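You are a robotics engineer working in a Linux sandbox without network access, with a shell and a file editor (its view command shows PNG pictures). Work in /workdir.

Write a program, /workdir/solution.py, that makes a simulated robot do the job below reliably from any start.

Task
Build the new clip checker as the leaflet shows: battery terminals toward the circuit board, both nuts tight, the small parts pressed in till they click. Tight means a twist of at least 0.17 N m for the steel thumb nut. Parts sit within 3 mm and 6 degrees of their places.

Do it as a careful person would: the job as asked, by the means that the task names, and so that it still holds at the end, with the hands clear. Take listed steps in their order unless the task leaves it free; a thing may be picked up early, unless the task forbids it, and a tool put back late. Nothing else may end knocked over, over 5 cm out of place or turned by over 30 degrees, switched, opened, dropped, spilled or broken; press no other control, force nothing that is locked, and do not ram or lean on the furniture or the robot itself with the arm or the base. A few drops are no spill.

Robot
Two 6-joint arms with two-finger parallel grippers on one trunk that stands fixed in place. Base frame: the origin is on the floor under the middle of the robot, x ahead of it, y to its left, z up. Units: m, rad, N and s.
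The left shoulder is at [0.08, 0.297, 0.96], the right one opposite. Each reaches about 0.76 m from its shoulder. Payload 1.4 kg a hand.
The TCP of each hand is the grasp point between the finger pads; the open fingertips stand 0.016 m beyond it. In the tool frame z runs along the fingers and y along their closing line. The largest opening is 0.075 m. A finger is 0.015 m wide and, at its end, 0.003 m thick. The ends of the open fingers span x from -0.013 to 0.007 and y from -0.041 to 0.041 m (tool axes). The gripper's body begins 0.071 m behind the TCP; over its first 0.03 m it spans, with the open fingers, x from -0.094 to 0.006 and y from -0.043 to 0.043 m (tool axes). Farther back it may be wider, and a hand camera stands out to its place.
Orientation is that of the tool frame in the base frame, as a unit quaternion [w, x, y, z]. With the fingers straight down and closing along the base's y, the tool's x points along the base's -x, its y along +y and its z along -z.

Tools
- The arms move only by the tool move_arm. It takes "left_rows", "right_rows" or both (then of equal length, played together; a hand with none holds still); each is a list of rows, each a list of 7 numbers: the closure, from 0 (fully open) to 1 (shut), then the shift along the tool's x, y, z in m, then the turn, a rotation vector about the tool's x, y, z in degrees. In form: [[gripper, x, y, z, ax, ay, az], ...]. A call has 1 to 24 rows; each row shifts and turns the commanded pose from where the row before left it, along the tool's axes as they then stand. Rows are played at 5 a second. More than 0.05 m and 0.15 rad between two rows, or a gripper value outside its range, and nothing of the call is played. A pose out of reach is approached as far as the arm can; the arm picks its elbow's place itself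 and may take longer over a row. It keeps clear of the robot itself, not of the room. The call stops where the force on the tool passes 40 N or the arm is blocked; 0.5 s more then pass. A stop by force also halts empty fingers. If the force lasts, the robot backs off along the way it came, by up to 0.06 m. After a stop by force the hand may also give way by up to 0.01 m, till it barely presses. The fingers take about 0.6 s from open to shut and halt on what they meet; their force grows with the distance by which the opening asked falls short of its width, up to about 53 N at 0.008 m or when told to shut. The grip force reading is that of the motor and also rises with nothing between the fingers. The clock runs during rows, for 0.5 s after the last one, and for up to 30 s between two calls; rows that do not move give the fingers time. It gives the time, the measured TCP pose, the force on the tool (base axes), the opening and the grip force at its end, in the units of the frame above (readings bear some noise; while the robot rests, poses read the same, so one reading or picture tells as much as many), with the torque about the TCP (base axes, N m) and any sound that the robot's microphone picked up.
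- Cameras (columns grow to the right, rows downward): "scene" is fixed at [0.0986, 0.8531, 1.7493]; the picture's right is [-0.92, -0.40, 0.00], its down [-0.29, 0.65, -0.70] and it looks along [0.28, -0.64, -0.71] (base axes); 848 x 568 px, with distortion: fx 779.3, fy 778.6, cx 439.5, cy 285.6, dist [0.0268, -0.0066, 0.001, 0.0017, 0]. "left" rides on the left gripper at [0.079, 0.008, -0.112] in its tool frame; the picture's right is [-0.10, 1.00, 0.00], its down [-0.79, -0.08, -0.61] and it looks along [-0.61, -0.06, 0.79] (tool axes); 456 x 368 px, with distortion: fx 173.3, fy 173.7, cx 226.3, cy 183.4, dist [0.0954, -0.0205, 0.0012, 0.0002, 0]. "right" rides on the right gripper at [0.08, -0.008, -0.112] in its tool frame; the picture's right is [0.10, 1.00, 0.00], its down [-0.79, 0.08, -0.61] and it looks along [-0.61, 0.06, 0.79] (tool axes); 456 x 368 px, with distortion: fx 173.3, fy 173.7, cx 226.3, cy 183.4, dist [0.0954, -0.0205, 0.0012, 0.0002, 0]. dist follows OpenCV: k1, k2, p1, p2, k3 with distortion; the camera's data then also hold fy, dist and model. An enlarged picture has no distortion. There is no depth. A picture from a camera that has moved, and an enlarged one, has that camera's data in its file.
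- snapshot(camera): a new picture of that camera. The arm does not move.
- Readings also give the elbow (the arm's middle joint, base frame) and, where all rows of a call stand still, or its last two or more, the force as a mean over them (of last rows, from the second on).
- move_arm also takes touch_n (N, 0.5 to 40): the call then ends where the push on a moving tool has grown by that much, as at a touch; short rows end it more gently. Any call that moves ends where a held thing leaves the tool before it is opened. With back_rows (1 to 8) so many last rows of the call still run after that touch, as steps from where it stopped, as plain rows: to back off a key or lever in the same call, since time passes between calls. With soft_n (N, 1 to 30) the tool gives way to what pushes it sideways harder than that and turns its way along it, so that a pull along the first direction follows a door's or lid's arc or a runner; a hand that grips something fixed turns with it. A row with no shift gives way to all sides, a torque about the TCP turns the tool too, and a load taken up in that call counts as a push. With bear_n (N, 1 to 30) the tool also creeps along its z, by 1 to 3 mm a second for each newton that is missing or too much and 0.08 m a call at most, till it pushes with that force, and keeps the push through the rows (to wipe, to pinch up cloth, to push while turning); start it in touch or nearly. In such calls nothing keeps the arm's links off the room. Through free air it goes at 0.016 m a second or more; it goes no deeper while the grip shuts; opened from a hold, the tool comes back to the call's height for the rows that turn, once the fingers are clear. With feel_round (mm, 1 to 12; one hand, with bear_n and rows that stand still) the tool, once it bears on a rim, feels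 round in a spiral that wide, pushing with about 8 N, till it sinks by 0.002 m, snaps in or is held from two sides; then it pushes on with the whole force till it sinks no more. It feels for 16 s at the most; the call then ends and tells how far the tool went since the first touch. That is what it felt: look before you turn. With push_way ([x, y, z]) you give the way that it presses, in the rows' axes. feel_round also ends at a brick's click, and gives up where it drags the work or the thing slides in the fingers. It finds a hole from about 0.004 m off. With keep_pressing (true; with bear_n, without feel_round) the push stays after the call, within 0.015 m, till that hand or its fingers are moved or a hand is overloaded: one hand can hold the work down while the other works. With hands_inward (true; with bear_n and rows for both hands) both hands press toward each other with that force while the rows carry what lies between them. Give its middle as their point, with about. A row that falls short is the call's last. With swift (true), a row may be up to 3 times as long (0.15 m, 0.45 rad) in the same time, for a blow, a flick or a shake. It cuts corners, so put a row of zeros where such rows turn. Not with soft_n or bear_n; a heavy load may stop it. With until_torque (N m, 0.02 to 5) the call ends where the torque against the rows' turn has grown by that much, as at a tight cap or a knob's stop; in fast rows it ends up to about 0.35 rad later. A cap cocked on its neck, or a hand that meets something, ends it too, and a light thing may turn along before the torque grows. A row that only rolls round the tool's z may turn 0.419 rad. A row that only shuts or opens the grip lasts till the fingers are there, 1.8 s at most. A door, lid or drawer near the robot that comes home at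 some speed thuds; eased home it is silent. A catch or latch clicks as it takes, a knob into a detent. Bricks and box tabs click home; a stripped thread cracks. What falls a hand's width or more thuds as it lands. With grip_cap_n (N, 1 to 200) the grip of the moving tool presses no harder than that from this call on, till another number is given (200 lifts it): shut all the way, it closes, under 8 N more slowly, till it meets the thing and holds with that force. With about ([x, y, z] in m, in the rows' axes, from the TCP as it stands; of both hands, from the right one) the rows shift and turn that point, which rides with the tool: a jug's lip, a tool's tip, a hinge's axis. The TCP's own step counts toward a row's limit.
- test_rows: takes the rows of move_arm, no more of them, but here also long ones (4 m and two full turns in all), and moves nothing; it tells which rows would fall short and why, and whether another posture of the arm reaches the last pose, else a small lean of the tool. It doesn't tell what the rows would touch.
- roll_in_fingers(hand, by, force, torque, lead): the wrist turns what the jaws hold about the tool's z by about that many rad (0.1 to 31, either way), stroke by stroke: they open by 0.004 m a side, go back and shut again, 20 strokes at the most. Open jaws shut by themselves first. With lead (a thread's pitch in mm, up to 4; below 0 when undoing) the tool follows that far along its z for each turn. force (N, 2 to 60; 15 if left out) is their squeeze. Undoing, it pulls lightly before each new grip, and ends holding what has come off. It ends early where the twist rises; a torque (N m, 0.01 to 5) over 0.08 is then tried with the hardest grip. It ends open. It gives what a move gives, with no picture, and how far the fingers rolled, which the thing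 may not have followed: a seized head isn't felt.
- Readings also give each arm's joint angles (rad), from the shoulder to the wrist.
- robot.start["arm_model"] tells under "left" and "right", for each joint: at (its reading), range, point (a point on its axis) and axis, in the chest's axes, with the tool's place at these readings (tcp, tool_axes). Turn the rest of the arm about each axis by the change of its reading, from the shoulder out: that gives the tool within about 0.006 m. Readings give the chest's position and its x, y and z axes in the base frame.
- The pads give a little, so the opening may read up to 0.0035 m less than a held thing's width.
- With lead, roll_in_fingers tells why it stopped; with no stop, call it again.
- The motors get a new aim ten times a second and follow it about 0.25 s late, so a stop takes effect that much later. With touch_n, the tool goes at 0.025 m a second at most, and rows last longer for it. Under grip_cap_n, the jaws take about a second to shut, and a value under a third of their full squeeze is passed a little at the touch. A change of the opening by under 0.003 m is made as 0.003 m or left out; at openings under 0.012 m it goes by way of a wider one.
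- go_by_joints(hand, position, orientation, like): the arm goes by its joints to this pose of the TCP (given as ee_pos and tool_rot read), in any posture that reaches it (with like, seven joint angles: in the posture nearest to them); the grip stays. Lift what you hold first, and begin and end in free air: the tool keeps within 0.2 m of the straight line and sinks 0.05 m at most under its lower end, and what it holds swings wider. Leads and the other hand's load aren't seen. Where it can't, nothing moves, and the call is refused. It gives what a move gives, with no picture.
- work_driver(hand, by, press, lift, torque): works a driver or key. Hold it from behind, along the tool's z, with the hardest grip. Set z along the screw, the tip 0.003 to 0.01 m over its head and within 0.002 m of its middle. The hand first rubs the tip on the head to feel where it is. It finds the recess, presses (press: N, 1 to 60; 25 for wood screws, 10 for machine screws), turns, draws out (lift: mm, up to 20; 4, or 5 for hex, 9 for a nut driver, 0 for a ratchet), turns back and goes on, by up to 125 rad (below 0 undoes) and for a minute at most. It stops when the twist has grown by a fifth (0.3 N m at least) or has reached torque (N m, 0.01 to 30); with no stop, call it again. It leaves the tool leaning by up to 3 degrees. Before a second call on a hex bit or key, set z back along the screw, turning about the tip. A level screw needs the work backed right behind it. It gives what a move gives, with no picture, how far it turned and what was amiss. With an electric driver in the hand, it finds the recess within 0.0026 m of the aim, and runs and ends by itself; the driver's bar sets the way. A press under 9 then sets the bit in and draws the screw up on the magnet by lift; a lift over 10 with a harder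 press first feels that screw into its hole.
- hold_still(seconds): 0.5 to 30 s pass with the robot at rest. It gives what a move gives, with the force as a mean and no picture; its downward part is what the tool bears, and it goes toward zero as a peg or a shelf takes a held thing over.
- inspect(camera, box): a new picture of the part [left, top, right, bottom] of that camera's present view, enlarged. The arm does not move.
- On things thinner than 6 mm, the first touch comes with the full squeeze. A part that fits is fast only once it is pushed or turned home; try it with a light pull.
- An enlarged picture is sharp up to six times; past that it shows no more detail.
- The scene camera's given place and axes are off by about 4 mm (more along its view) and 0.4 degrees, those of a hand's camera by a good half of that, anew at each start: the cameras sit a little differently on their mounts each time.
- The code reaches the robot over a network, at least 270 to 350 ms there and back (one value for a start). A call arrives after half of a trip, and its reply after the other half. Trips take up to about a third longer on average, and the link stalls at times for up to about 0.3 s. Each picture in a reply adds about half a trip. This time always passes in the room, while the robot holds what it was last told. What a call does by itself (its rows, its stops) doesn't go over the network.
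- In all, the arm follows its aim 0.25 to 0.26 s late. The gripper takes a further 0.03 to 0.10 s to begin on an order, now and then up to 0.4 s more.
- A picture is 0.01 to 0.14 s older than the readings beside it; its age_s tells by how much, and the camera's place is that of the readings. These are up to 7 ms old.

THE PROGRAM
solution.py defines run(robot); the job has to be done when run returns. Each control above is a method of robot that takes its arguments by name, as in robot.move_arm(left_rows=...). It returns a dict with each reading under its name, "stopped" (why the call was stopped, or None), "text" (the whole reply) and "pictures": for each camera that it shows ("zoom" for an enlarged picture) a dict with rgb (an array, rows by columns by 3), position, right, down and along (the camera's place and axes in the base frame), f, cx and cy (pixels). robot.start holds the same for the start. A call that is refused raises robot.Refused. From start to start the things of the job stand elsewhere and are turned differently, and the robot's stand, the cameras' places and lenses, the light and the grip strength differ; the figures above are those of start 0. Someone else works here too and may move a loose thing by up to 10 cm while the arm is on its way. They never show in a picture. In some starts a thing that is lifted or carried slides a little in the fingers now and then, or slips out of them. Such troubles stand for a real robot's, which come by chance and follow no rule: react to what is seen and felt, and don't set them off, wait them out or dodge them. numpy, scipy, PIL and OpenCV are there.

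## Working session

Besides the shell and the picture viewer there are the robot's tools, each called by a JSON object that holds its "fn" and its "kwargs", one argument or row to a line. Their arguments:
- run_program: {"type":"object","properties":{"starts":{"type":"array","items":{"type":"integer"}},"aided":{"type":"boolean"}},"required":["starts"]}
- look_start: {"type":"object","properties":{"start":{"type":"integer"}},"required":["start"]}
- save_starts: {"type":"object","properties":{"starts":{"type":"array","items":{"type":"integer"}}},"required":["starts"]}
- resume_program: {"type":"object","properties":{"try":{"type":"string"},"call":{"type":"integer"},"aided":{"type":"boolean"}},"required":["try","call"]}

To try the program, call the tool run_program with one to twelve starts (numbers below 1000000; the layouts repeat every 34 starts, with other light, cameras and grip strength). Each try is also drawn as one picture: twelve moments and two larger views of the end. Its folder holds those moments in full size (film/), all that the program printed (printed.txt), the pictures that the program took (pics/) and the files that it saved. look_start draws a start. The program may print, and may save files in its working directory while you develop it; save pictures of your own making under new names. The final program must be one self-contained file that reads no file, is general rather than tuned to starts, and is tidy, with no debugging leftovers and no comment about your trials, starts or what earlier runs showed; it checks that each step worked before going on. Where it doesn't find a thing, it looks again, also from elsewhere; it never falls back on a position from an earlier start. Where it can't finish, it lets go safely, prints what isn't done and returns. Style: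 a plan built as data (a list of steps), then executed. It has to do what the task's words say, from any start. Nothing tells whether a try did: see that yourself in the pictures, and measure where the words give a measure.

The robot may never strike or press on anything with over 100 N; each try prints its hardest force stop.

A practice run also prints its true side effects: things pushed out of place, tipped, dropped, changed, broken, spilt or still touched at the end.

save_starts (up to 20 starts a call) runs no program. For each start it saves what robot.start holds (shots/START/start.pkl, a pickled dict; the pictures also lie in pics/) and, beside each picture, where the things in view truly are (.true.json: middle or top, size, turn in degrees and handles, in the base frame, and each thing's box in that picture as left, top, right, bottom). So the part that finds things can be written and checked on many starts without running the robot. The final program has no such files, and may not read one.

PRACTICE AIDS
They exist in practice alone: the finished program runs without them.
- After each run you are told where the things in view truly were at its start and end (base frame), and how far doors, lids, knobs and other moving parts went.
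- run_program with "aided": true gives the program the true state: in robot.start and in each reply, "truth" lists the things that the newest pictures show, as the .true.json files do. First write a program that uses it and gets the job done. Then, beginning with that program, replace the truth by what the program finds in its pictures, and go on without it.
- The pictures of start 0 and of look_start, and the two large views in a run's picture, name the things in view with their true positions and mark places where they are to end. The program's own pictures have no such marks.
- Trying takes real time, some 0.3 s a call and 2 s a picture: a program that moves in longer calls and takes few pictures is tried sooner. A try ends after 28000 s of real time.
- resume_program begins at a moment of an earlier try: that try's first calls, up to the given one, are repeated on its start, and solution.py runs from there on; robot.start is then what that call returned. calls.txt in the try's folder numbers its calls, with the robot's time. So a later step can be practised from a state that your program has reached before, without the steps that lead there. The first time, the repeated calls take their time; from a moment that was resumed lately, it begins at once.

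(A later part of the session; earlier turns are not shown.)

```bash
cd /workdir/dev; wc -l src/*; cat ed.py; cat build.py; cat x_build.py; cat src/e_bench.py
```

```text
    90 src/a_geometry.py
   129 src/b_shapes.py
   245 src/c_pictures.py
   304 src/d_arm.py
   221 src/e_bench.py
    98 src/f_moving.py
   343 src/g_finding.py
   234 src/h_grips.py
   120 src/i_handling.py
   186 src/j_building.py
    46 src/k_plan.py
  2016 total
def sub(f,a,b,n=1):
    f='/workdir/dev/src/'+[x for x in __import__('os').listdir('/workdir/dev/src') if x.startswith(f)][0]
    s=open(f).read(); assert s.count(a)>=1,(f,a); open(f,'w').write(s.replace(a,b,n))
def cut(f,a,b,new):
    """replace from the start of a up to (not including) b; b=None: to the end"""
    f='/workdir/dev/src/'+[x for x in __import__('os').listdir('/workdir/dev/src') if x.startswith(f)][0]
    s=open(f).read(); i=s.index(a); j=len(s) if b is None else s.index(b,i+1); open(f,'w').write(s[:i]+new+s[j:])
import sys,glob,re
"""build.py [final | tail.py]"""
arg=sys.argv[1] if len(sys.argv)>1 else ''
src='\n\n'.join(open(f).read().strip('\n')+'\n' for f in sorted(glob.glob('/workdir/dev/src/*.py')))
if arg=='final': src=''.join(l for l in src.splitlines(True) if not l.rstrip().endswith('# dev'))
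else:
    src=src.replace("\nMM = 1e-3","\nimport sys; sys.path.insert(0, '/workdir/dev')\nfrom devtools import *\nMM = 1e-3",1)
    open('/workdir/dev/sol.py','w').write(src)
    if arg and arg!='lib': src+='\n\n'+open(arg).read()
compile(src,'solution.py','exec')
if arg!='lib': open('/workdir/solution.py','w').write(src)
print(len(src.splitlines()),'lines')
def run(robot):
    import traceback
    robot=Counted(robot)
    F=Builder(robot,Bench([Part(s.part) for s in PLAN])); cache=f'/workdir/cache/{start_no()}.pkl'
    try:
        first=0
        if RESUME: first=resume(F,RESUME)
        elif os.path.exists(cache) and CACHE: load_state(F,cache); F.active=F.arms[0]
        else:
            F.get_bearings(); F.survey(); save_state(F,cache)
        for k,step in enumerate(PLAN):
            if k<first or k not in STEPS: continue
            trace('STEP',k,step.part,'cpu',time.process_time(),'real',time.time()-STATE['t0']); checkpoint(F,k)
            F.carry_out(step); checkpoint(F,k+1)
        trace('DONE cpu',time.process_time(),'real',time.time()-STATE['t0'])
    except Exception: trace(traceback.format_exc()); print('failed')
    F.withdraw()
RESUME=None; STEPS=range(14); CACHE=False
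# ---------------------------------------------------------------- The parts and the bench

HALF_TURN = [np.eye(3), rot(2, np.pi)]
SPINS = list(rot(2, np.arange(24) * 15 * DEG))
UPRIGHT, ON_END, ON_SIDE, UPSIDE_DOWN = np.eye(3), rot(1, np.pi / 2), rot(0, np.pi / 2), rot(1, np.pi)
ANY_FACE = [UPRIGHT, ON_END, ON_SIDE, UPSIDE_DOWN]


@dataclass(eq=False)
class Kind:
    """A sort of part: its shape and tint, the turns that leave it as it was, and the faces it can rest on.

    The tint tells how much redder and bluer than white it is, and lightest how light it may be beside white.
    The fingers take it by a box of the size grip about grip_at (mm), and stay above floor (mm) if it has one.
    """
    shape: Shape
    tint: tuple
    symmetry: list
    rests: list
    grip: tuple
    grip_at: tuple = (0, 0, 0)
    floor: float = None
    squeeze: float = 30
    lightest: float = np.inf

    @property
    def round(self):
        return len(self.symmetry) >= len(SPINS)

    def colour_miss(self, picture, points):
        """How far the colour at some points of a picture is from this kind's, which glare may pale."""
        colour = picture.colour(points)
        level = np.log((colour + 10) / (picture.white + 10))
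        miss = norm(level[::2] - level[1] - np.linspace(0.45, 1.05, 13)[:, None] * self.tint, axis=1).min()
        return miss + max(colour.mean() / picture.white.mean() - self.lightest, 0)

    def has_colour(self, pictures, T):
        return any(self.colour_miss(picture, move(T, 0.7 * self.shape.points)) < 0.14 for picture in pictures)

    @cached_property
    def look_alikes(self):
        """The turns about the part's middle that change how it lies, but hardly its outline."""
        size, middle = self.shape.high - self.shape.low, shift(*(self.shape.high + self.shape.low) / 2)
        turns = Rotation.create_group('O').as_matrix().round()
        turns = sorted((R for R in turns if abs(abs(R) @ size - size).max() < 3.5 * MM), key=lambda R: -np.trace(R))
        return middle @ pose(self.distinct(turns)) @ inv(middle)

    def distinct(self, turns):
        """Those of the turns that the part's symmetry does not make the same as an earlier one."""
        found = {}
        for R in turns:
            alike = (R @ np.array(self.symmetry))[:, :, 2 * self.round:].round(3)
            found.setdefault(min(tuple(S.ravel()) for S in alike), R)
        return np.array(list(found.values()))

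    def resembles(self, other):
        return self.tint == other.tint and abs(self.shape.radius - other.shape.radius) < 5 * MM

    def nearest(self, T, wanted):
        """Of the poses that look like T, the one that is turned least from wanted."""
        alike = T @ pose(self.symmetry)
        T = alike[np.argmax(np.sum(alike[:, :3, :3] * wanted[:3, :3], (1, 2)))]
        return nudge(pose(wanted[:3, :3], T[:3, 3]), np.r_[0, 0, 0, swing(wanted[:3, 2], T[:3, 2])]) if self.round else T

    @lru_cache(None)
    def orientations(self, step, tilts=()):
        """All distinct ways to lie on a face or tilted from it by one of the tilts, step degrees apart."""
        leans = [np.eye(3)] + [rot(axis, sign * tilt * DEG) for tilt in tilts
                               for axis, sign in ([(1, 1), (1, -1)] if self.round else grid([0, 1], [1, -1]))]
        return self.distinct(rot(2, yaw * DEG) @ lean @ rest
                             for lean, rest, yaw in itertools.product(leans, self.rests, np.arange(0, 360, step)))

    def levelled(self, T, within):
        """The pose turned to lie flat on a face, if it is within so many degrees of that."""
        ups = np.array([rest[2] @ alike for rest in self.rests for alike in self.symmetry])
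        up = ups[np.argmax(ups @ T[2, :3])]
        if self.round and abs(up[2]) < 0.5:
            up = unit(T[2, :3] * (1, 1, 0))
        turn = swing(T[:3, :3] @ up, UP)
        return nudge(T, np.r_[0, 0, 0, turn]) if norm(turn) < within * DEG else None

    def resting(self, R, place, level):
        """Poses with these orientations over a place, with their lowest point on a level."""
        return pose(R, np.r_[place[:2], level] - UP * (R[..., 2, :] @ self.shape.points.T).min(-1)[..., None])


def both_ways(symmetry):
    return symmetry + [R @ rot(0, np.pi) for R in symmetry]


GREY = (0.03, 0.0)
KINDS = {
    'panel': Kind(PANEL, GREY, [UPRIGHT], [UPRIGHT], (37.8, 35.7, 11), (-25, 18, 9), floor=5, squeeze=45),
    'circuit board': Kind(BOARD, (-0.5, -0.42), [UPRIGHT], [UPRIGHT], (14.8, 21.8, 16.6), (-13.6, 0, 10.3), floor=7.4),
    'battery': Kind(BATTERY, GREY, both_ways([UPRIGHT]), [UPRIGHT, ON_SIDE], (46, 26, 17), (-1.5, 0, 0)),
    'ballast': Kind(BALLAST, GREY, both_ways(HALF_TURN), [UPRIGHT, ON_SIDE], (50, 30, 16), squeeze=45),
    'nest': Kind(NEST, (-0.29, 0.23), HALF_TURN, ANY_FACE, (30, 28, 22.6), squeeze=45),
    'nut': Kind(NUT, GREY, SPINS, [UPRIGHT, ON_END, UPSIDE_DOWN], (24.4, 24.4, 9), (0, 0, 2)),
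    'rocker': Kind(ROCKER, GREY, HALF_TURN, ANY_FACE, (22, 15, 15), (0, 0, -1.5), squeeze=45, lightest=0.6),
    'relay': Kind(RELAY, (0.62, -0.88), HALF_TURN, ANY_FACE, (15, 19, 18), squeeze=45),
    'key top': Kind(KEY, (-0.46, 0.56), both_ways(SPINS), [UPRIGHT, ON_END], (18, 18, 15), squeeze=45),
    'buzzer': Kind(BUZZER, GREY, SPINS, [UPRIGHT, ON_END, UPSIDE_DOWN], (16, 16, 15), (0, 0, 0.5), squeeze=45,
                   lightest=0.62),
    **{colour + ' lens': Kind(LENS, tint, SPINS, [UPRIGHT, ON_END, UPSIDE_DOWN], (14, 14, 13), (0, 0, -1.6), squeeze=45)
       for colour, tint in (('red', (1.2, -0.13)), ('green', (-0.96, -0.63)), ('orange', (0.37, -1.2)))},
}


@dataclass(eq=False)
class Part:
    """A loose part: its pose if that is known, where it was last seen, and the grips that failed on it."""
    name: str
    pose: np.ndarray = None
    last: np.ndarray = None
    failed: list = field(default_factory=list)

    def lose(self):
        self.pose, self.last = None, self.last if self.pose is None else self.pose[:3, 3]

    @property
    def kind(self):
        return KINDS[self.name]


def slabs(sizes):
    """Boxes that stand on the table, each from its length, width, top, x and y."""
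    return Shape(*[boxed(length, width, [(0, -10), (0, top), (None, top)], x, y) for length, width, top, x, y in sizes])


# Heights of the table and of the mat that carries the case; what stands round the case, in its frame.
TABLE, MAT = 0.740, 0.7497
MAT_SIZE, MAT_MIDDLE = np.array([510, 310]), np.array([0, -45])
WORK_AREA, WIDER_AREA = np.array([[[-310, -250], [305, 188]], [[-390, -258], [385, 215]]]) * MM
CORNER_BLOCKS = slabs([(36, 13, 13, 75 * i, 66.5 * j) for i, j in grid([-1, 1], [-1, 1])]
                      + [(13, 36, 13, 86.5 * i, 55 * j) for i, j in grid([-1, 1], [-1, 1])])
MAT_SLAB = slabs([(*MAT_SIZE, 0, *MAT_MIDDLE)])
SURROUNDINGS = slabs([(220, 220, 30, -388, -48), (170, 190, 90, -390, -48), (220, 210, 32, 386, -55)]
                     + [(620, 300, 25 * k, 40, 325 + 10 * k) for k in range(1, 14)])
SHELF_FRONT, SHELF_TOP, TALLEST_PART = 0.166, 0.862, 0.021


class Relief:
    """The height of everything on the bench, a cell to a millimetre.

    Its layers are exact, grown a little (near), grown more (wide), and high enough for a part anywhere (safe).
    """
    CORNER, CELLS = np.array([-0.2, -0.8]), np.array([1300, 1600])

    def __init__(self, things, surroundings=(), clearing=None):
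        """clearing is a point round which the surroundings are known to leave the table bare."""
        self.exact = np.full(self.CELLS, TABLE, np.float32)
        self.draw(surroundings)
        if clearing is not None:
            cv2.circle(self.exact, self.cells(clearing)[::-1].tolist(), 32, TABLE, -1)
        self.draw(things)
        self.exact[:int((SHELF_FRONT - self.CORNER[0]) / MM)] = SHELF_TOP
        for shoulder in self.cells(np.array([(0.06, 0.3), (0.06, -0.3)])):
            cv2.circle(self.exact, shoulder[::-1].tolist(), 65, 1.0, -1)
        self.near, self.wide = (cv2.dilate(self.exact, cv2.getStructuringElement(cv2.MORPH_ELLIPSE, (n, n)))
                                for n in (5, 13))
        self.safe = np.maximum(self.wide, MAT + TALLEST_PART)

    def draw(self, things):
        tops = [quad for shape, T in things for quad in move(T, shape.quads)[shape.normals @ T[2, :3] > 0.05]]
        for quad in sorted(tops, key=lambda quad: quad[:, 2].max()):
            cv2.fillConvexPoly(self.exact, self.cells(quad)[:, ::-1].astype(np.int32), float(quad[:, 2].max()))

    def cells(self, points):
        return np.clip(((points[..., :2] - self.CORNER) / MM + 0.5).astype(int), 0, self.CELLS - 1)

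    def height(self, layer, points):
        cells = self.cells(points)
        return layer[cells[..., 0], cells[..., 1]]

    def gap(self, layer, T, points):
        """How far points, carried by each pose, stay above a layer."""
        points = move(T, points)
        return (points[..., 2] - self.height(layer, points)).min(-1)

    def room(self, arm, tools, opening, layer):
        """The gap under the fingers' ends, by the given layer, and under the rest of the hand, for each pose."""
        ends, rest = hand_points(round(opening / MM))
        wrists = links(arm.side, inverse(arm.side, tools))[0]
        return self.gap(layer, tools, ends), np.minimum(self.gap(self.wide, tools, rest),
                                                        self.gap(self.wide, wrists, WRIST_MOTORS))


class Bench:
    """What is known of the things on the table: the loose parts, and the case with all that is built into it."""

    def __init__(self, parts):
        self.parts, self.case = parts, None
        self.assembly, self.seats = CASE, {'case': np.eye(4)}

    def build_in(self, part, seat):
        """Notes that a part now sits at this pose in the case's frame."""
        self.parts.remove(part)
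        self.seats[part.name] = seat
        self.assembly = Shape(*self.assembly.lofts, *[move(seat, rings) for rings in part.kind.shape.lofts])

    def things(self, without=None):
        loose = [(part.kind.shape, part.pose) for part in self.parts if part.pose is not None and part is not without]
        return [(self.assembly, self.case)] + loose

    def relief(self, without=None, clearing=None):
        if without is not None and without.pose is not None:
            clearing = without.pose[:3, 3]
        return Relief(self.things(without) + [(CORNER_BLOCKS, self.case), (MAT_SLAB, self.case)],
                      [(SURROUNDINGS, self.case)], clearing)

    def over_case(self, point, border=0.0):
        return bool((abs(move(inv(self.case), point)[:2]) < CASE.high[:2] + border).all())

    def within(self, area, points):
        places = move(inv(self.case), points)[..., :2]
        return ((places > area[0]) & (places < area[1])).all(-1)

    def mat_depth(self, point):
        """How far a point lies inside the mat's rim; below zero outside it."""
        return (MAT_SIZE * MM / 2 - abs(move(inv(self.case), point)[..., :2] - MAT_MIDDLE * MM)).min(-1)
```

```bash
cd /workdir/dev; cat src/f_moving.py src/g_finding.py
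```

```text
# ---------------------------------------------------------------- Moving about and taking pictures

def leaning(heading, pitch, sideways=0.0):
    """The tool's axes with its back toward heading and its fingers leaning that way by pitch (degrees)."""
    return rot(2, heading * DEG) @ rot(1, -pitch * DEG) @ rot(0, sideways * DEG) @ DOWN


VIEW_GRID = grid(np.arange(0, 360, 15), np.arange(-40, 46, 12), [-24, -12, 0, 12, 24])
VIEW_AXES = leaning(*VIEW_GRID.T)


class Mover:
    """Moves one arm at a time over the bench, while the other one waits at the side."""

    def __init__(self, robot, bench):
        self.robot, self.bench = robot, bench
        self.arms = [Arm(robot, name) for name in ('left', 'right')]
        self.active = None

    @staticmethod
    def waiting_joints(arm):
        return inverse(arm.side, pose(leaning(50 * arm.side, 0), (0.22, 0.55 * arm.side, 1.0)))

    def activate(self, arm):
        """Makes this arm, or none, the only one over the bench."""
        if self.active not in (None, arm):
            self.travel(self.active, self.waiting_joints(self.active))
        self.active = arm

    def travel(self, arm, goal, load=None, margin=12 * MM):
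        """Goes to the joint angles goal, over whatever is in the way. load is a part and its pose in the tool."""
        self.activate(arm)
        relief = self.bench.relief(load and load[0])
        if not arm.in_step:
            arm.sweep(np.r_[[arm.joints], arm.lifted(arm.pose[None], 0.03)])
            arm.jump(arm.joints)

        def room(tools):
            gaps = [*relief.room(arm, tools, max(arm.opening, 0), relief.safe)]
            return np.min(gaps + ([relief.gap(relief.safe, tools @ load[1], load[0].kind.shape.bulk)] if load else []), 0)

        along = np.linspace(0, 1, int(abs(goal - arm.joints) @ (0.5, 0.4, 0.4, 0.25, 0.2, 0.12) / (7 * MM)) + 3)
        line = arm.joints + along[:, None] * (goal - arm.joints)
        tools = arm.true_pose(line)
        lack, way = margin - room(tools), line
        for extra in np.arange(0, 0.1, 0.015) if lack.max() > 0 else ():
            first = max(lack[0], 0) + np.arange(0, 0.25, 0.005)
            last = np.maximum(((lack[1:] - first[:, None] * (1 - along[1:])) / along[1:]).max(1), 0)
            k = np.argmin(first + last)
            way = arm.lifted(tools, first[k] + (last[k] - first[k]) * along + extra)
            if room(arm.true_pose(way)).min() > 0.6 * margin:
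                break
        else:
            if lack.max() > 0:
                raise Trouble(f'no free way for the {arm.name} arm')
        for stretch in (np.array([line[0], way[0]]), way, np.array([way[-1], goal])):
            if np.ptp(stretch, axis=0).max() > 0.003:
                arm.sweep(stretch)

    def viewpoints(self, arm, relief, point, distance, toward, aims):
        """Joint angles that show a point from a direction near toward, and their costs; the best come first."""
        rays = np.c_[-np.sin(np.array(aims) * DEG), np.zeros(len(aims)), np.cos(np.array(aims) * DEG)]
        axes = np.repeat(VIEW_AXES, len(aims), 0)
        back = -np.einsum('nij,nj->ni', axes, np.tile(rays, (len(VIEW_AXES), 1)))
        tools = pose(axes, point + distance * back - axes @ arm.eye[:3, 3])
        q = arm.rough_joints(tools)
        cost = (np.arccos(np.clip(back @ toward, -1, 1)) / (12 * DEG)) ** 2 + 0.5 * abs(q - arm.joints).sum(1)
        cost += 2 * (1 + axes[:, 2, 2]) + 4 * np.maximum(0.8 - q[:, 2], 0)
        order = np.nonzero(arm.leeway(tools) > 0.06)[0]
        order = order[np.argsort(cost[order])][:400]
        order = order[np.min(relief.room(arm, tools[order], WIDEST, relief.safe), 0) > 13 * MM]
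        sight = point + np.arange(0.015, distance, 0.004)[:, None] * back[order, None]
        for layer, fine in ((relief.wide, 10), (relief.exact, 30)):
            cost[order] += fine * (sight[..., 2] < relief.height(layer, sight)).any(1)
        order = order[np.argsort(cost[order])]
        return arm.joints_for(tools[order]), cost[order]

    def view(self, point, radius, distance, toward=UP, part=None):
        """Takes a picture of a point, or of the part there, from the best place that an arm can reach."""
        relief, options = self.bench.relief(part, point), []
        for arm, farther in itertools.product(self.arms, (0, 0.04, 0.1)):
            q, cost = self.viewpoints(arm, relief, point, distance + farther, toward, (6, 13, 20))
            if len(q):
                options.append((cost[0] + 50 * farther + (arm is not self.active) - 8 * point[1] * arm.side, arm, q[0]))
        if not options:
            raise Trouble('no arm can look there')
        _, arm, q = min(options, key=lambda option: option[0])
        self.travel(arm, q)
        arm.open_to(WIDEST)
        return self.picture(arm, point, radius, self.bench.things(part))

    @staticmethod
    def picture(arm, point, radius, screens):
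        """A picture that knows what the fingers and the screens, each a shape and its pose, hide in it."""
        picture = arm.picture(point, radius)
        near = [(shape, T) for shape, T in screens if norm(T[:3, 3] - point) < 0.06 + shape.radius + radius]
        picture.hide_behind(near + [(fingers(arm.opening), arm.pose)])
        return picture
# ---------------------------------------------------------------- Finding the case and the parts

class Finder(Mover):
    """Finds out where the case and the parts truly are."""

    def find_case(self, arm):
        """Looks over the table from above till the case shows."""
        for place in [(0.46, 0.05), (0.46, -0.08), (0.46, 0.2), (0.58, 0.05), (0.35, 0.05)]:
            heading = np.arctan2(place[1] - 0.3 * arm.side, place[0]) / DEG
            axes = leaning(heading, 22)
            eye = np.r_[place, MAT] + 0.38 * (leaning(heading, 32) @ -UP)
            arm.jump(np.clip(arm.joints_for(pose(axes, eye - axes @ arm.eye[:3, 3])), LOW + 0.05, HIGH - 0.05))
            self.active = arm
            picture = arm.picture(np.r_[place, MAT], 0.17)
            guesses = [pose(rot(2, yaw * DEG), (place[0] + x, place[1] + y, MAT))
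                       for x, y, yaw in grid([-0.08, 0, 0.08], [-0.08, 0, 0.08], np.arange(0, 360, 6))]
            spread = deviation(15, 5)
            fit = locate(CASE, guesses, [picture], 0.05, spread, 12)
            fit = polish(CASE, fit, [picture], spread, deviation(2, 2), 10)
            trace_fit('case', CASE, fit, [picture])  # dev
            if fit.share > 0.36 and fit.length > 900:
                heading = fit.pose[:3, 0]
                return pose(rot(2, np.arctan2(heading[1], heading[0])), np.r_[fit.pose[:2, 3], MAT])
        raise Trouble('the case is nowhere to be seen')

    def calibration_postures(self, arm, count):
        """Postures that show the case and differ as much as they can, in the order of a short tour."""
        relief, middle = self.bench.relief(), self.bench.case[:3, 3] + 0.02 * UP
        towards = [unit(np.r_[x, y, 2.2]) for x, y in grid([-1, 0, 1], [-1, 0, 1])]
        q = np.concatenate([self.viewpoints(arm, relief, middle, distance, toward, (10, 17))[0]
                            for distance in (0.23, 0.3) for toward in towards])
        tools = arm.true_pose(q)
        q = q[(np.min(relief.room(arm, tools, WIDEST, relief.wide), 0) > 0.04) & (tools[:, 2, 3] > MAT + 0.085)
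              & ((tools @ arm.eye)[:, 2, 3] > MAT + 0.18)]
        chosen = [arm.joints]
        for _ in range(count):
            chosen.append(q[np.argmax(norm((q[:, None] - chosen) * (2, 1, 1, 1, 2, 0.7), axis=2).min(1))])
        tour = [chosen.pop(0)]
        while chosen:
            tour.append(chosen.pop(np.argmin(abs(np.array(chosen) - tour[-1]).max(1))))
        return tour[1:]

    def calibrate(self, arm, anchored):
        """Learns how an arm's readings are off, from pictures of the case in many postures."""
        bench, shots, sightings = self.bench, [], []
        for q in self.calibration_postures(arm, 11):
            self.travel(arm, q)
            if not shots:
                arm.find_fingers()
            picture = arm.picture(bench.case[:3, 3] + 0.02 * UP, 0.13 if len(sightings) < 2 else 0.105)
            picture.hide_behind([(fingers(arm.opening), arm.pose)])
            shots.append((picture, arm.joints, arm.ordered - arm.joints, arm.opening))
            turns = [-4, -2, 0, 2, 4] if len(sightings) < 2 else [-1.5, 0, 1.5]
            guesses = [nudge(bench.case, np.r_[0, 0, 0, turn * DEG]) for turn in grid(turns, turns, turns)]
            spread = deviation(15, 5)
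            fit = locate(CASE, guesses, [picture], 0.05, spread, 4)
            fit = polish(CASE, fit, [picture], spread, deviation(1, 1.5), 8)
            if fit.share > 0.35:
                sightings.append((*shots[-1][1:3], picture.view @ fit.pose))
                bench.case = arm.calibrate(sightings, bench.case, anchored)
        for _ in range(2):
            sightings, tones = [], []
            for picture, q, lag, opening in shots:
                tool = arm.true_pose(q, lag)
                picture.stand(tool @ arm.eye)
                picture.hide_behind([(fingers(opening), tool)])
                fit = refine(CASE, bench.case, [picture], deviation(5, 2), reaches=(5, 3, 3))
                fit = polish(CASE, fit, [picture], deviation(5, 2), deviation(0.7, 0.5), 2)
                if fit.share > 0.35:
                    sightings.append((q, lag, picture.view @ fit.pose))
                    tones.append(picture.colour(move(fit.pose, 0.8 * CASE.points), 70))
            if len(sightings) < 7:
                raise Trouble(f'the {arm.name} camera does not show the case well')
            bench.case = arm.calibrate(sightings, bench.case, anchored)
        arm.white = np.median(tones, 0)
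        trace('calibrated', arm.name, len(sightings), 'rms', arm.residual.std(0) * 1e3, 'faults', arm.faults * 1e3, 'case', bench.case[:3, 3] * 1e3, 'worst', abs(arm.residual[:, :3]).max(1) * 1e3)  # dev

    def share_out_offsets(self):
        """Weighs where each arm and the scene camera put the case, so that the arms know their true reach."""
        bench, shot = self.bench, self.robot.start['pictures']['scene']
        lens = np.array([[shot['f'], 0, shot['cx']], [0, shot['f'], shot['cy']], [0, 0, 1]])
        rgb = cv2.resize(cv2.undistort(shot['rgb'], lens, np.array(shot['dist'])), None, fx=2, fy=2,
                         interpolation=cv2.INTER_CUBIC)
        pictures = [Picture(rgb, 2 * shot['f'], 2 * lens[:2, 2] + 0.5, camera_pose(shot), np.full(3, 128.0))]
        spread = deviation((20, 20, 0.01), (0.5, 0.5, 1))
        fit = polish(CASE, locate(CASE, [bench.case], pictures, 0.06, spread, 1), pictures, spread,
                     deviation((2, 2, 0), 0.3), 6)
        weight = 2.5 * (fit.share > 0.3)
        error = (weight * (fit.pose - bench.case)[:2, 3] - sum(arm.faults[18:20] for arm in self.arms)) / (2 + weight)
        bench.case = shift(*error) @ bench.case
        for arm in self.arms:
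            arm.faults[18:20] += error
        trace('shared out', fit.share, error * 1e3, 'case', bench.case[:3, 3] * 1e3)  # dev

    def get_bearings(self):
        for arm in self.arms:
            arm.jump(self.waiting_joints(arm))
            arm.open_to(WIDEST)
        self.bench.case = self.find_case(self.arms[0])
        for arm in self.arms:
            self.calibrate(arm, anchored=arm is not self.arms[0])
        self.share_out_offsets()

    def fit_case(self, picture):
        """The case's pose as a picture shows it, or None."""
        shape, case, spread = self.bench.assembly, self.bench.case, deviation(4, 0.6)
        guesses = shift(z=np.arange(-8, 9, 4) * MM) @ case
        fit = best_of([refine(shape, case, [picture], spread),
                       locate(shape, guesses, [picture], 14 * MM, spread, 3, prior=case)])
        fit = polish(shape, fit, [picture], spread, deviation(0.8, 0.25), 4, case)
        trace_fit('case', shape, fit, [picture], 'moved', offset(case, fit.pose) / deviation(1, 1))  # dev
        return fit.pose if fit.share > 0.3 and fit.length > 250 else None

    def align(self, picture, part):
        """Corrects the camera of a picture just taken by where it shows the case. Tells whether it could."""
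        bench, hand, tool = self.bench, fingers(self.active.opening), self.active.pose
        picture.hide_behind(bench.things()[1:] + [(hand, tool)])
        case = self.fit_case(picture)
        if case is not None:
            picture.stand(bench.case @ inv(case) @ picture.camera)
            picture.hide_behind(bench.things(part) + [(hand, bench.case @ inv(case) @ tool)])
        return case is not None

    def survey_places(self, between=False):
        """Places whose pictures cover the work area, in the order of a tour; or places between those."""
        (u0, v0), (u1, v1) = 0.9 * WORK_AREA if between else WORK_AREA
        us, vs = np.linspace(u0, u1, 11)[1 - between::2], np.linspace(v0, v1, 9)[1 - between::2]
        places = [(u, v, 0.005) for k, u in enumerate(us) for v in vs[::(-1) ** k]]
        return move(self.bench.case, np.array(places[::-1]))

    def guesses(self, kind, spot, step, tilts):
        """Poses in which a part may lie at a spot: flat, or also tilted on the case and at the mat's rim."""
        if self.bench.over_case(spot):
            return np.concatenate([pose(kind.orientations(step, tilts), spot + z * MM * UP) for z in (-4, 3)])
        depth = self.bench.mat_depth(spot) / (kind.shape.radius + 4 * MM)
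        level = TABLE + (MAT - TABLE) * np.clip(0.6 + depth, 0, 1)
        return kind.resting(kind.orientations(step, tilts if abs(depth) < 1 else ()), spot, level)

    def open_spots(self, tiles, known, area):
        """Spots of an area that none of the known things explains; those in a tile's middle come first."""
        relief = Relief(known)
        spots = [(norm(tile.project(spot) / tile.size - 0.5), spot) for tile in tiles for spot in tile.spots
                 if tile.shows(spot, 3 * MM) and relief.height(relief.wide, spot) < MAT]
        spots = np.array([spot for _, spot in sorted(spots, key=lambda pair: pair[0])]).reshape(-1, 3)
        return spots[self.bench.within(area, spots)]

    def matches(self, name, spots, tiles, least=0.33):
        """Rough fits of a kind of part near those of the spots that have its colour."""
        kind, done = KINDS[name], []
        radius = kind.shape.radius
        around = np.c_[grid([-1, 0, 1], [-1, 0, 1]), np.zeros(9)]
        for spot in spots:
            if any(norm(spot - other) < np.clip(0.6 * radius, 8 * MM, 25 * MM) for other in done):
                continue
            pictures = sorted((tile for tile in tiles if tile.shows(spot, 3 * MM)),
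                              key=lambda tile: abs(tile.project(spot) / tile.size - 0.5).max())[:2]
            if min(kind.colour_miss(pictures[0], spot + (5 * aside + 2 * around) * MM) for aside in around) > 0.16:
                continue
            done.append(spot)
            guesses = self.guesses(kind, spot, 5 if radius > 0.06 else 10 if radius > 0.025 else 15, (30,) * kind.round)
            spread, reach = deviation((5, 5, 3), 10 if radius < 0.06 else 4), 0.25 * radius + min(0.8 * radius, 25 * MM)
            fit = locate(kind.shape, guesses, pictures, reach, spread, 3, slack=2 * MM)
            if fit.share > least and kind.has_colour(pictures, fit.pose):
                yield name, fit

    def leads(self, parts, tiles, duds, area):
        """The likeliest place for each of the parts, as names and poses; large parts are looked for first."""
        known, leads = self.bench.things() + [(CORNER_BLOCKS, self.bench.case)], []
        for least, most in ((0.06, 1), (0.04, 0.06), (0.02, 0.04), (0, 0.02)):
            names = [part.name for part in parts if least < part.kind.shape.radius <= most]
            spots = self.open_spots(tiles, known, area) if names else []
            found = [match for name in dict.fromkeys(names) for match in self.matches(name, spots, tiles)]
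            for name, fit in sorted(found, key=lambda match: -match[1].worth * match[1].share):
                others = [(shape, T) for shape, T in known if shape is not CORNER_BLOCKS]
                others += [(shape, T) for shape, T in duds if shape is KINDS[name].shape]
                if name in names and all(norm((fit.pose - T)[:2, 3]) > shape.high[:2].min() + 5 * MM for shape, T in others):
                    names.remove(name)
                    leads.append((name, fit.pose))
                    known.append((KINDS[name].shape, fit.pose))
                    trace('lead', name, f'{fit.share:.2f}', fit.pose[:3, 3] * 1e3)  # dev
        return leads

    def close_view(self, kind, T, pictures, border=16 * MM, part=None):
        """Adds a close picture of a part, from above or from another side than the earlier ones."""
        point, radius, toward = T[:3, 3], kind.shape.radius, UP
        if pictures:
            heading = np.arctan2(point[1] - 0.3 * self.active.side, point[0])
            sides = rot(2, heading + np.array([-2.2, 2.2, -1.2, 1.2, np.pi])) @ unit(np.array([0.7, 0, 1]))
            taken = unit(np.array([picture.camera[:3, 3] for picture in pictures]) - point)
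            toward = sides[np.argmin((sides @ taken.T).max(1))]
        pictures.append(self.view(point, radius + border, 0.17 + 0.4 * radius, toward, part))

    def close_fits(self, kind, spot, pictures):
        """Fits of the different ways in which a part may lie in close pictures, best first."""
        shape = kind.shape
        tilts = (18, 36, 54) if kind.round else (18, 36) if shape.radius < 0.03 else (18,) * (shape.radius < 0.04)
        options = dict(spread=deviation((5, 5, 3), 10 if shape.radius < 0.06 else 4), slack=1.5 * MM)
        fit = locate(shape, self.guesses(kind, spot, 4 if shape.radius > 0.04 else 10, tilts), pictures, 12 * MM,
                     keep=12, **options)
        fits = []
        for flip in kind.look_alikes[:1 if shape.radius > 0.04 else None]:
            start = refine(shape, fit.pose @ flip, pictures, slips=fit.slips, **options)
            fits.append(polish(shape, start, pictures, jolt=deviation(0.5, 0.05 / shape.radius), tries=5, **options))
        if shape is BATTERY:
            return [max(fits, key=lambda fit: sum(picture.colour(move(fit.pose, GOLD_BAND), 90) @ (1, 0, -1)
                                                  for picture in pictures))]
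        return sorted(fits, key=lambda fit: -fit.worth)

    def set_down(self, kind, fit, pictures):
        """The pose of a fit, made to rest on the mat or table, and to lie flat there if it nearly does."""
        depth = self.bench.mat_depth(fit.pose[:3, 3])
        astride = abs(depth) < kind.shape.radius + 3 * MM
        T = kind.levelled(fit.pose, (3 if astride else 8) * min(1, 0.03 / kind.shape.radius))
        if T is None:
            return kind.resting(fit.pose[:3, :3], fit.pose[:3, 3], TABLE if astride or depth < 0 else MAT)
        T = refine(kind.shape, T, pictures, deviation(3, (0.01, 0.01, 4)), slack=1.5 * MM, slips=fit.slips).pose
        return kind.resting(T[:3, :3], T[:3, 3], MAT if depth > -4 * MM else TABLE)

    def examine(self, parts, name, T):
        """Looks closely at a lead. Gives the one of the parts that lies there, with its pose set, or None."""
        pictures = []
        for _ in range(2):
            self.close_view(KINDS[name], T, pictures)
        rivals = {part.name: part for part in parts if part.kind.resembles(KINDS[name])}
        fits = {part: self.close_fits(part.kind, T[:3, 3], pictures) for part in rivals.values()}
        part = max(fits, key=lambda part: fits[part][0].share * fits[part][0].worth)
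        ways = fits[part]
        while len(pictures) < 4 and (0.33 < ways[0].share < 0.47 or ways[1:] and ways[1].worth > 0.88 * ways[0].worth):
            self.close_view(part.kind, ways[0].pose, pictures)
            ways = self.close_fits(part.kind, ways[0].pose[:3, 3], pictures)
        trace_fit(part.name, part.kind.shape, ways[0], pictures, 'lead', name, 'ways', np.array([w.worth for w in ways[:4]]), 'rivals', {p.name: round(float(f[0].share), 2) for p, f in fits.items() if p is not part})  # dev
        if ways[0].share > (0.38 if self.bench.within(WORK_AREA, ways[0].pose[:3, 3]) else 0.48):
            part.pose = self.set_down(part.kind, ways[0], pictures)
            return part

    def search(self, parts, tours, area):
        """Looks over the places of one tour after the other, till all of these parts are found."""
        missing, duds, tiles = list(parts), [], []
        for part in parts:
            part.lose()
        for places in filter(len, tours):
            for place in places if missing else ():
                with suppress(Trouble):
                    tiles.append(self.view(place, 0.083, 0.26))
            for _ in range(2):
                leads = self.leads(missing, tiles, duds, area) if missing else []
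                for name, T in sorted(leads, key=lambda lead: -lead[1][1, 3] * self.active.side):
                    duds.append((KINDS[name].shape, T))
                    if any(part.kind.resembles(KINDS[name]) for part in missing):
                        with suppress(Trouble):
                            found = self.examine(missing, name, T)
                            missing = [part for part in missing if part is not found]
                            for part in missing:
                                if found is None and part.name == name and part.last is None:
                                    part.last = T[:3, 3]
        trace('missing', [part.name for part in missing])  # dev

    def search_missing(self):
        """Looks for the missing parts where they were last seen, round there, and then everywhere."""
        missing, places = [part for part in self.bench.parts if part.pose is None], self.survey_places()
        lasts = np.array([np.r_[part.last[:2], MAT] for part in missing if part.last is not None]).reshape(-1, 3)
        ring = (lasts[:, None] + 0.06 * np.array([(1, 1, 0), (1, -1, 0), (-1, -1, 0), (-1, 1, 0)])).reshape(-1, 3)
        near = (norm(places[:, None] - lasts, axis=2) < 0.16).any(1)
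        tours = [lasts, ring, places[near], places[~near], self.survey_places(between=True)]
        self.search(missing, tours, WIDER_AREA)

    def survey(self):
        self.search(self.bench.parts, [self.survey_places()], WORK_AREA)
        self.search_missing()

    def aligned_views(self, part, T):
        """Two pictures of a part at a pose in the case, from different sides, each aligned on the case."""
        arm, border, taken, aligned = self.active, 32 * MM, [], []
        part.pose = T
        while len(aligned) < 2 and len(taken) < 4:
            if not taken and norm((arm.pose - T)[:3, 3]) < 0.08:
                taken.append(arm.picture(T[:3, 3], part.kind.shape.radius + border))
            else:
                self.close_view(part.kind, T, taken, border, part)
            aligned += taken[-1:] * self.align(taken[-1], part)
        if not aligned:
            part.lose()
            raise Trouble('the case does not show where it was')
        return aligned

    def stray_fit(self, part, pictures):
        """The fit of a part that may lie in any way near its pose in the case, or None if it does not show."""
        kind, bare = part.kind, [picture.without(self.bench.assembly, self.bench.case) for picture in pictures]
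        fit = self.close_fits(kind, part.pose[:3, 3], bare)[0]
        trace_fit('stray ' + part.name, kind.shape, fit, pictures, 'colour', kind.has_colour(pictures, fit.pose))  # dev
        striking = kind.tint != GREY or kind.lightest < 1
        if fit.share > (0.25 if striking else 0.34) and kind.has_colour(pictures, fit.pose):
            return fit

    def measure(self, part, expected):
        """Finds how a part lies that was put into the case."""
        shape, pictures = part.kind.shape, self.aligned_views(part, expected)
        options = dict(spread=deviation(2, 3), slack=0.2 * MM, prior=expected)
        fit = polish(shape, refine(shape, expected, pictures, **options), pictures, tries=8,
                     jolt=deviation(1, 0.04 / shape.radius), **options)
        trace_fit('measure ' + part.name, shape, fit, pictures, 'off', offset(inv(self.bench.case) @ expected, inv(self.bench.case) @ part.kind.nearest(fit.pose, expected)) / deviation(1, 1))  # dev
        if fit.share < 0.44:
            stray = self.stray_fit(part, pictures)
            fit = (stray if stray and stray.share > fit.share else fit) if fit.share > 0.35 else stray
        if fit is None:
            part.lose()
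            raise Trouble(f'the {part.name} does not show where it was put')
        part.pose = fit.pose

    def search_case(self, part):
        """Looks for a part that has fallen into the case or onto it."""
        bench, relief, tiles = self.bench, self.bench.relief(), []
        for place in move(bench.case, np.array([(-40, -28, 25), (40, -28, 25), (40, 28, 25), (-40, 28, 25)]) * MM):
            with suppress(Trouble):
                tile = self.view(place, 0.07, 0.22)
                if self.align(tile, part):
                    tiles.append(tile.without(bench.assembly, bench.case))
        spots = move(bench.case, grid(np.arange(-72, 73, 12), np.arange(-54, 55, 12), [0]) * MM)
        spots[:, 2] = relief.height(relief.near, spots) + 8 * MM
        spots = [spot for spot in spots if any(tile.shows(spot, 3 * MM) for tile in tiles)]
        leads = [fit for _, fit in self.matches(part.name, spots, tiles, 0.23)]
        for _ in range(3):
            if not leads:
                break
            lead = best_of(leads)
            leads = [other for other in leads if norm((other.pose - lead.pose)[:2, 3]) > 10 * MM]
            with suppress(Trouble):
                fit = self.stray_fit(part, self.aligned_views(part, lead.pose))
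                if fit is not None:
                    part.pose = fit.pose
                    return
            part.pose = None

    def find_again(self, part):
        """Looks for a lost part on the table and in the case, and at last for all parts anew."""
        searches = [self.search_missing, lambda: self.search_case(part)]
        if part.last is not None and self.bench.over_case(part.last, 15 * MM):
            searches.reverse()
        for search in searches + [self.survey]:
            if part.pose is None:
                search()
        if part.pose is None:
            raise Hopeless(f'the {part.name} is nowhere to be seen')
```

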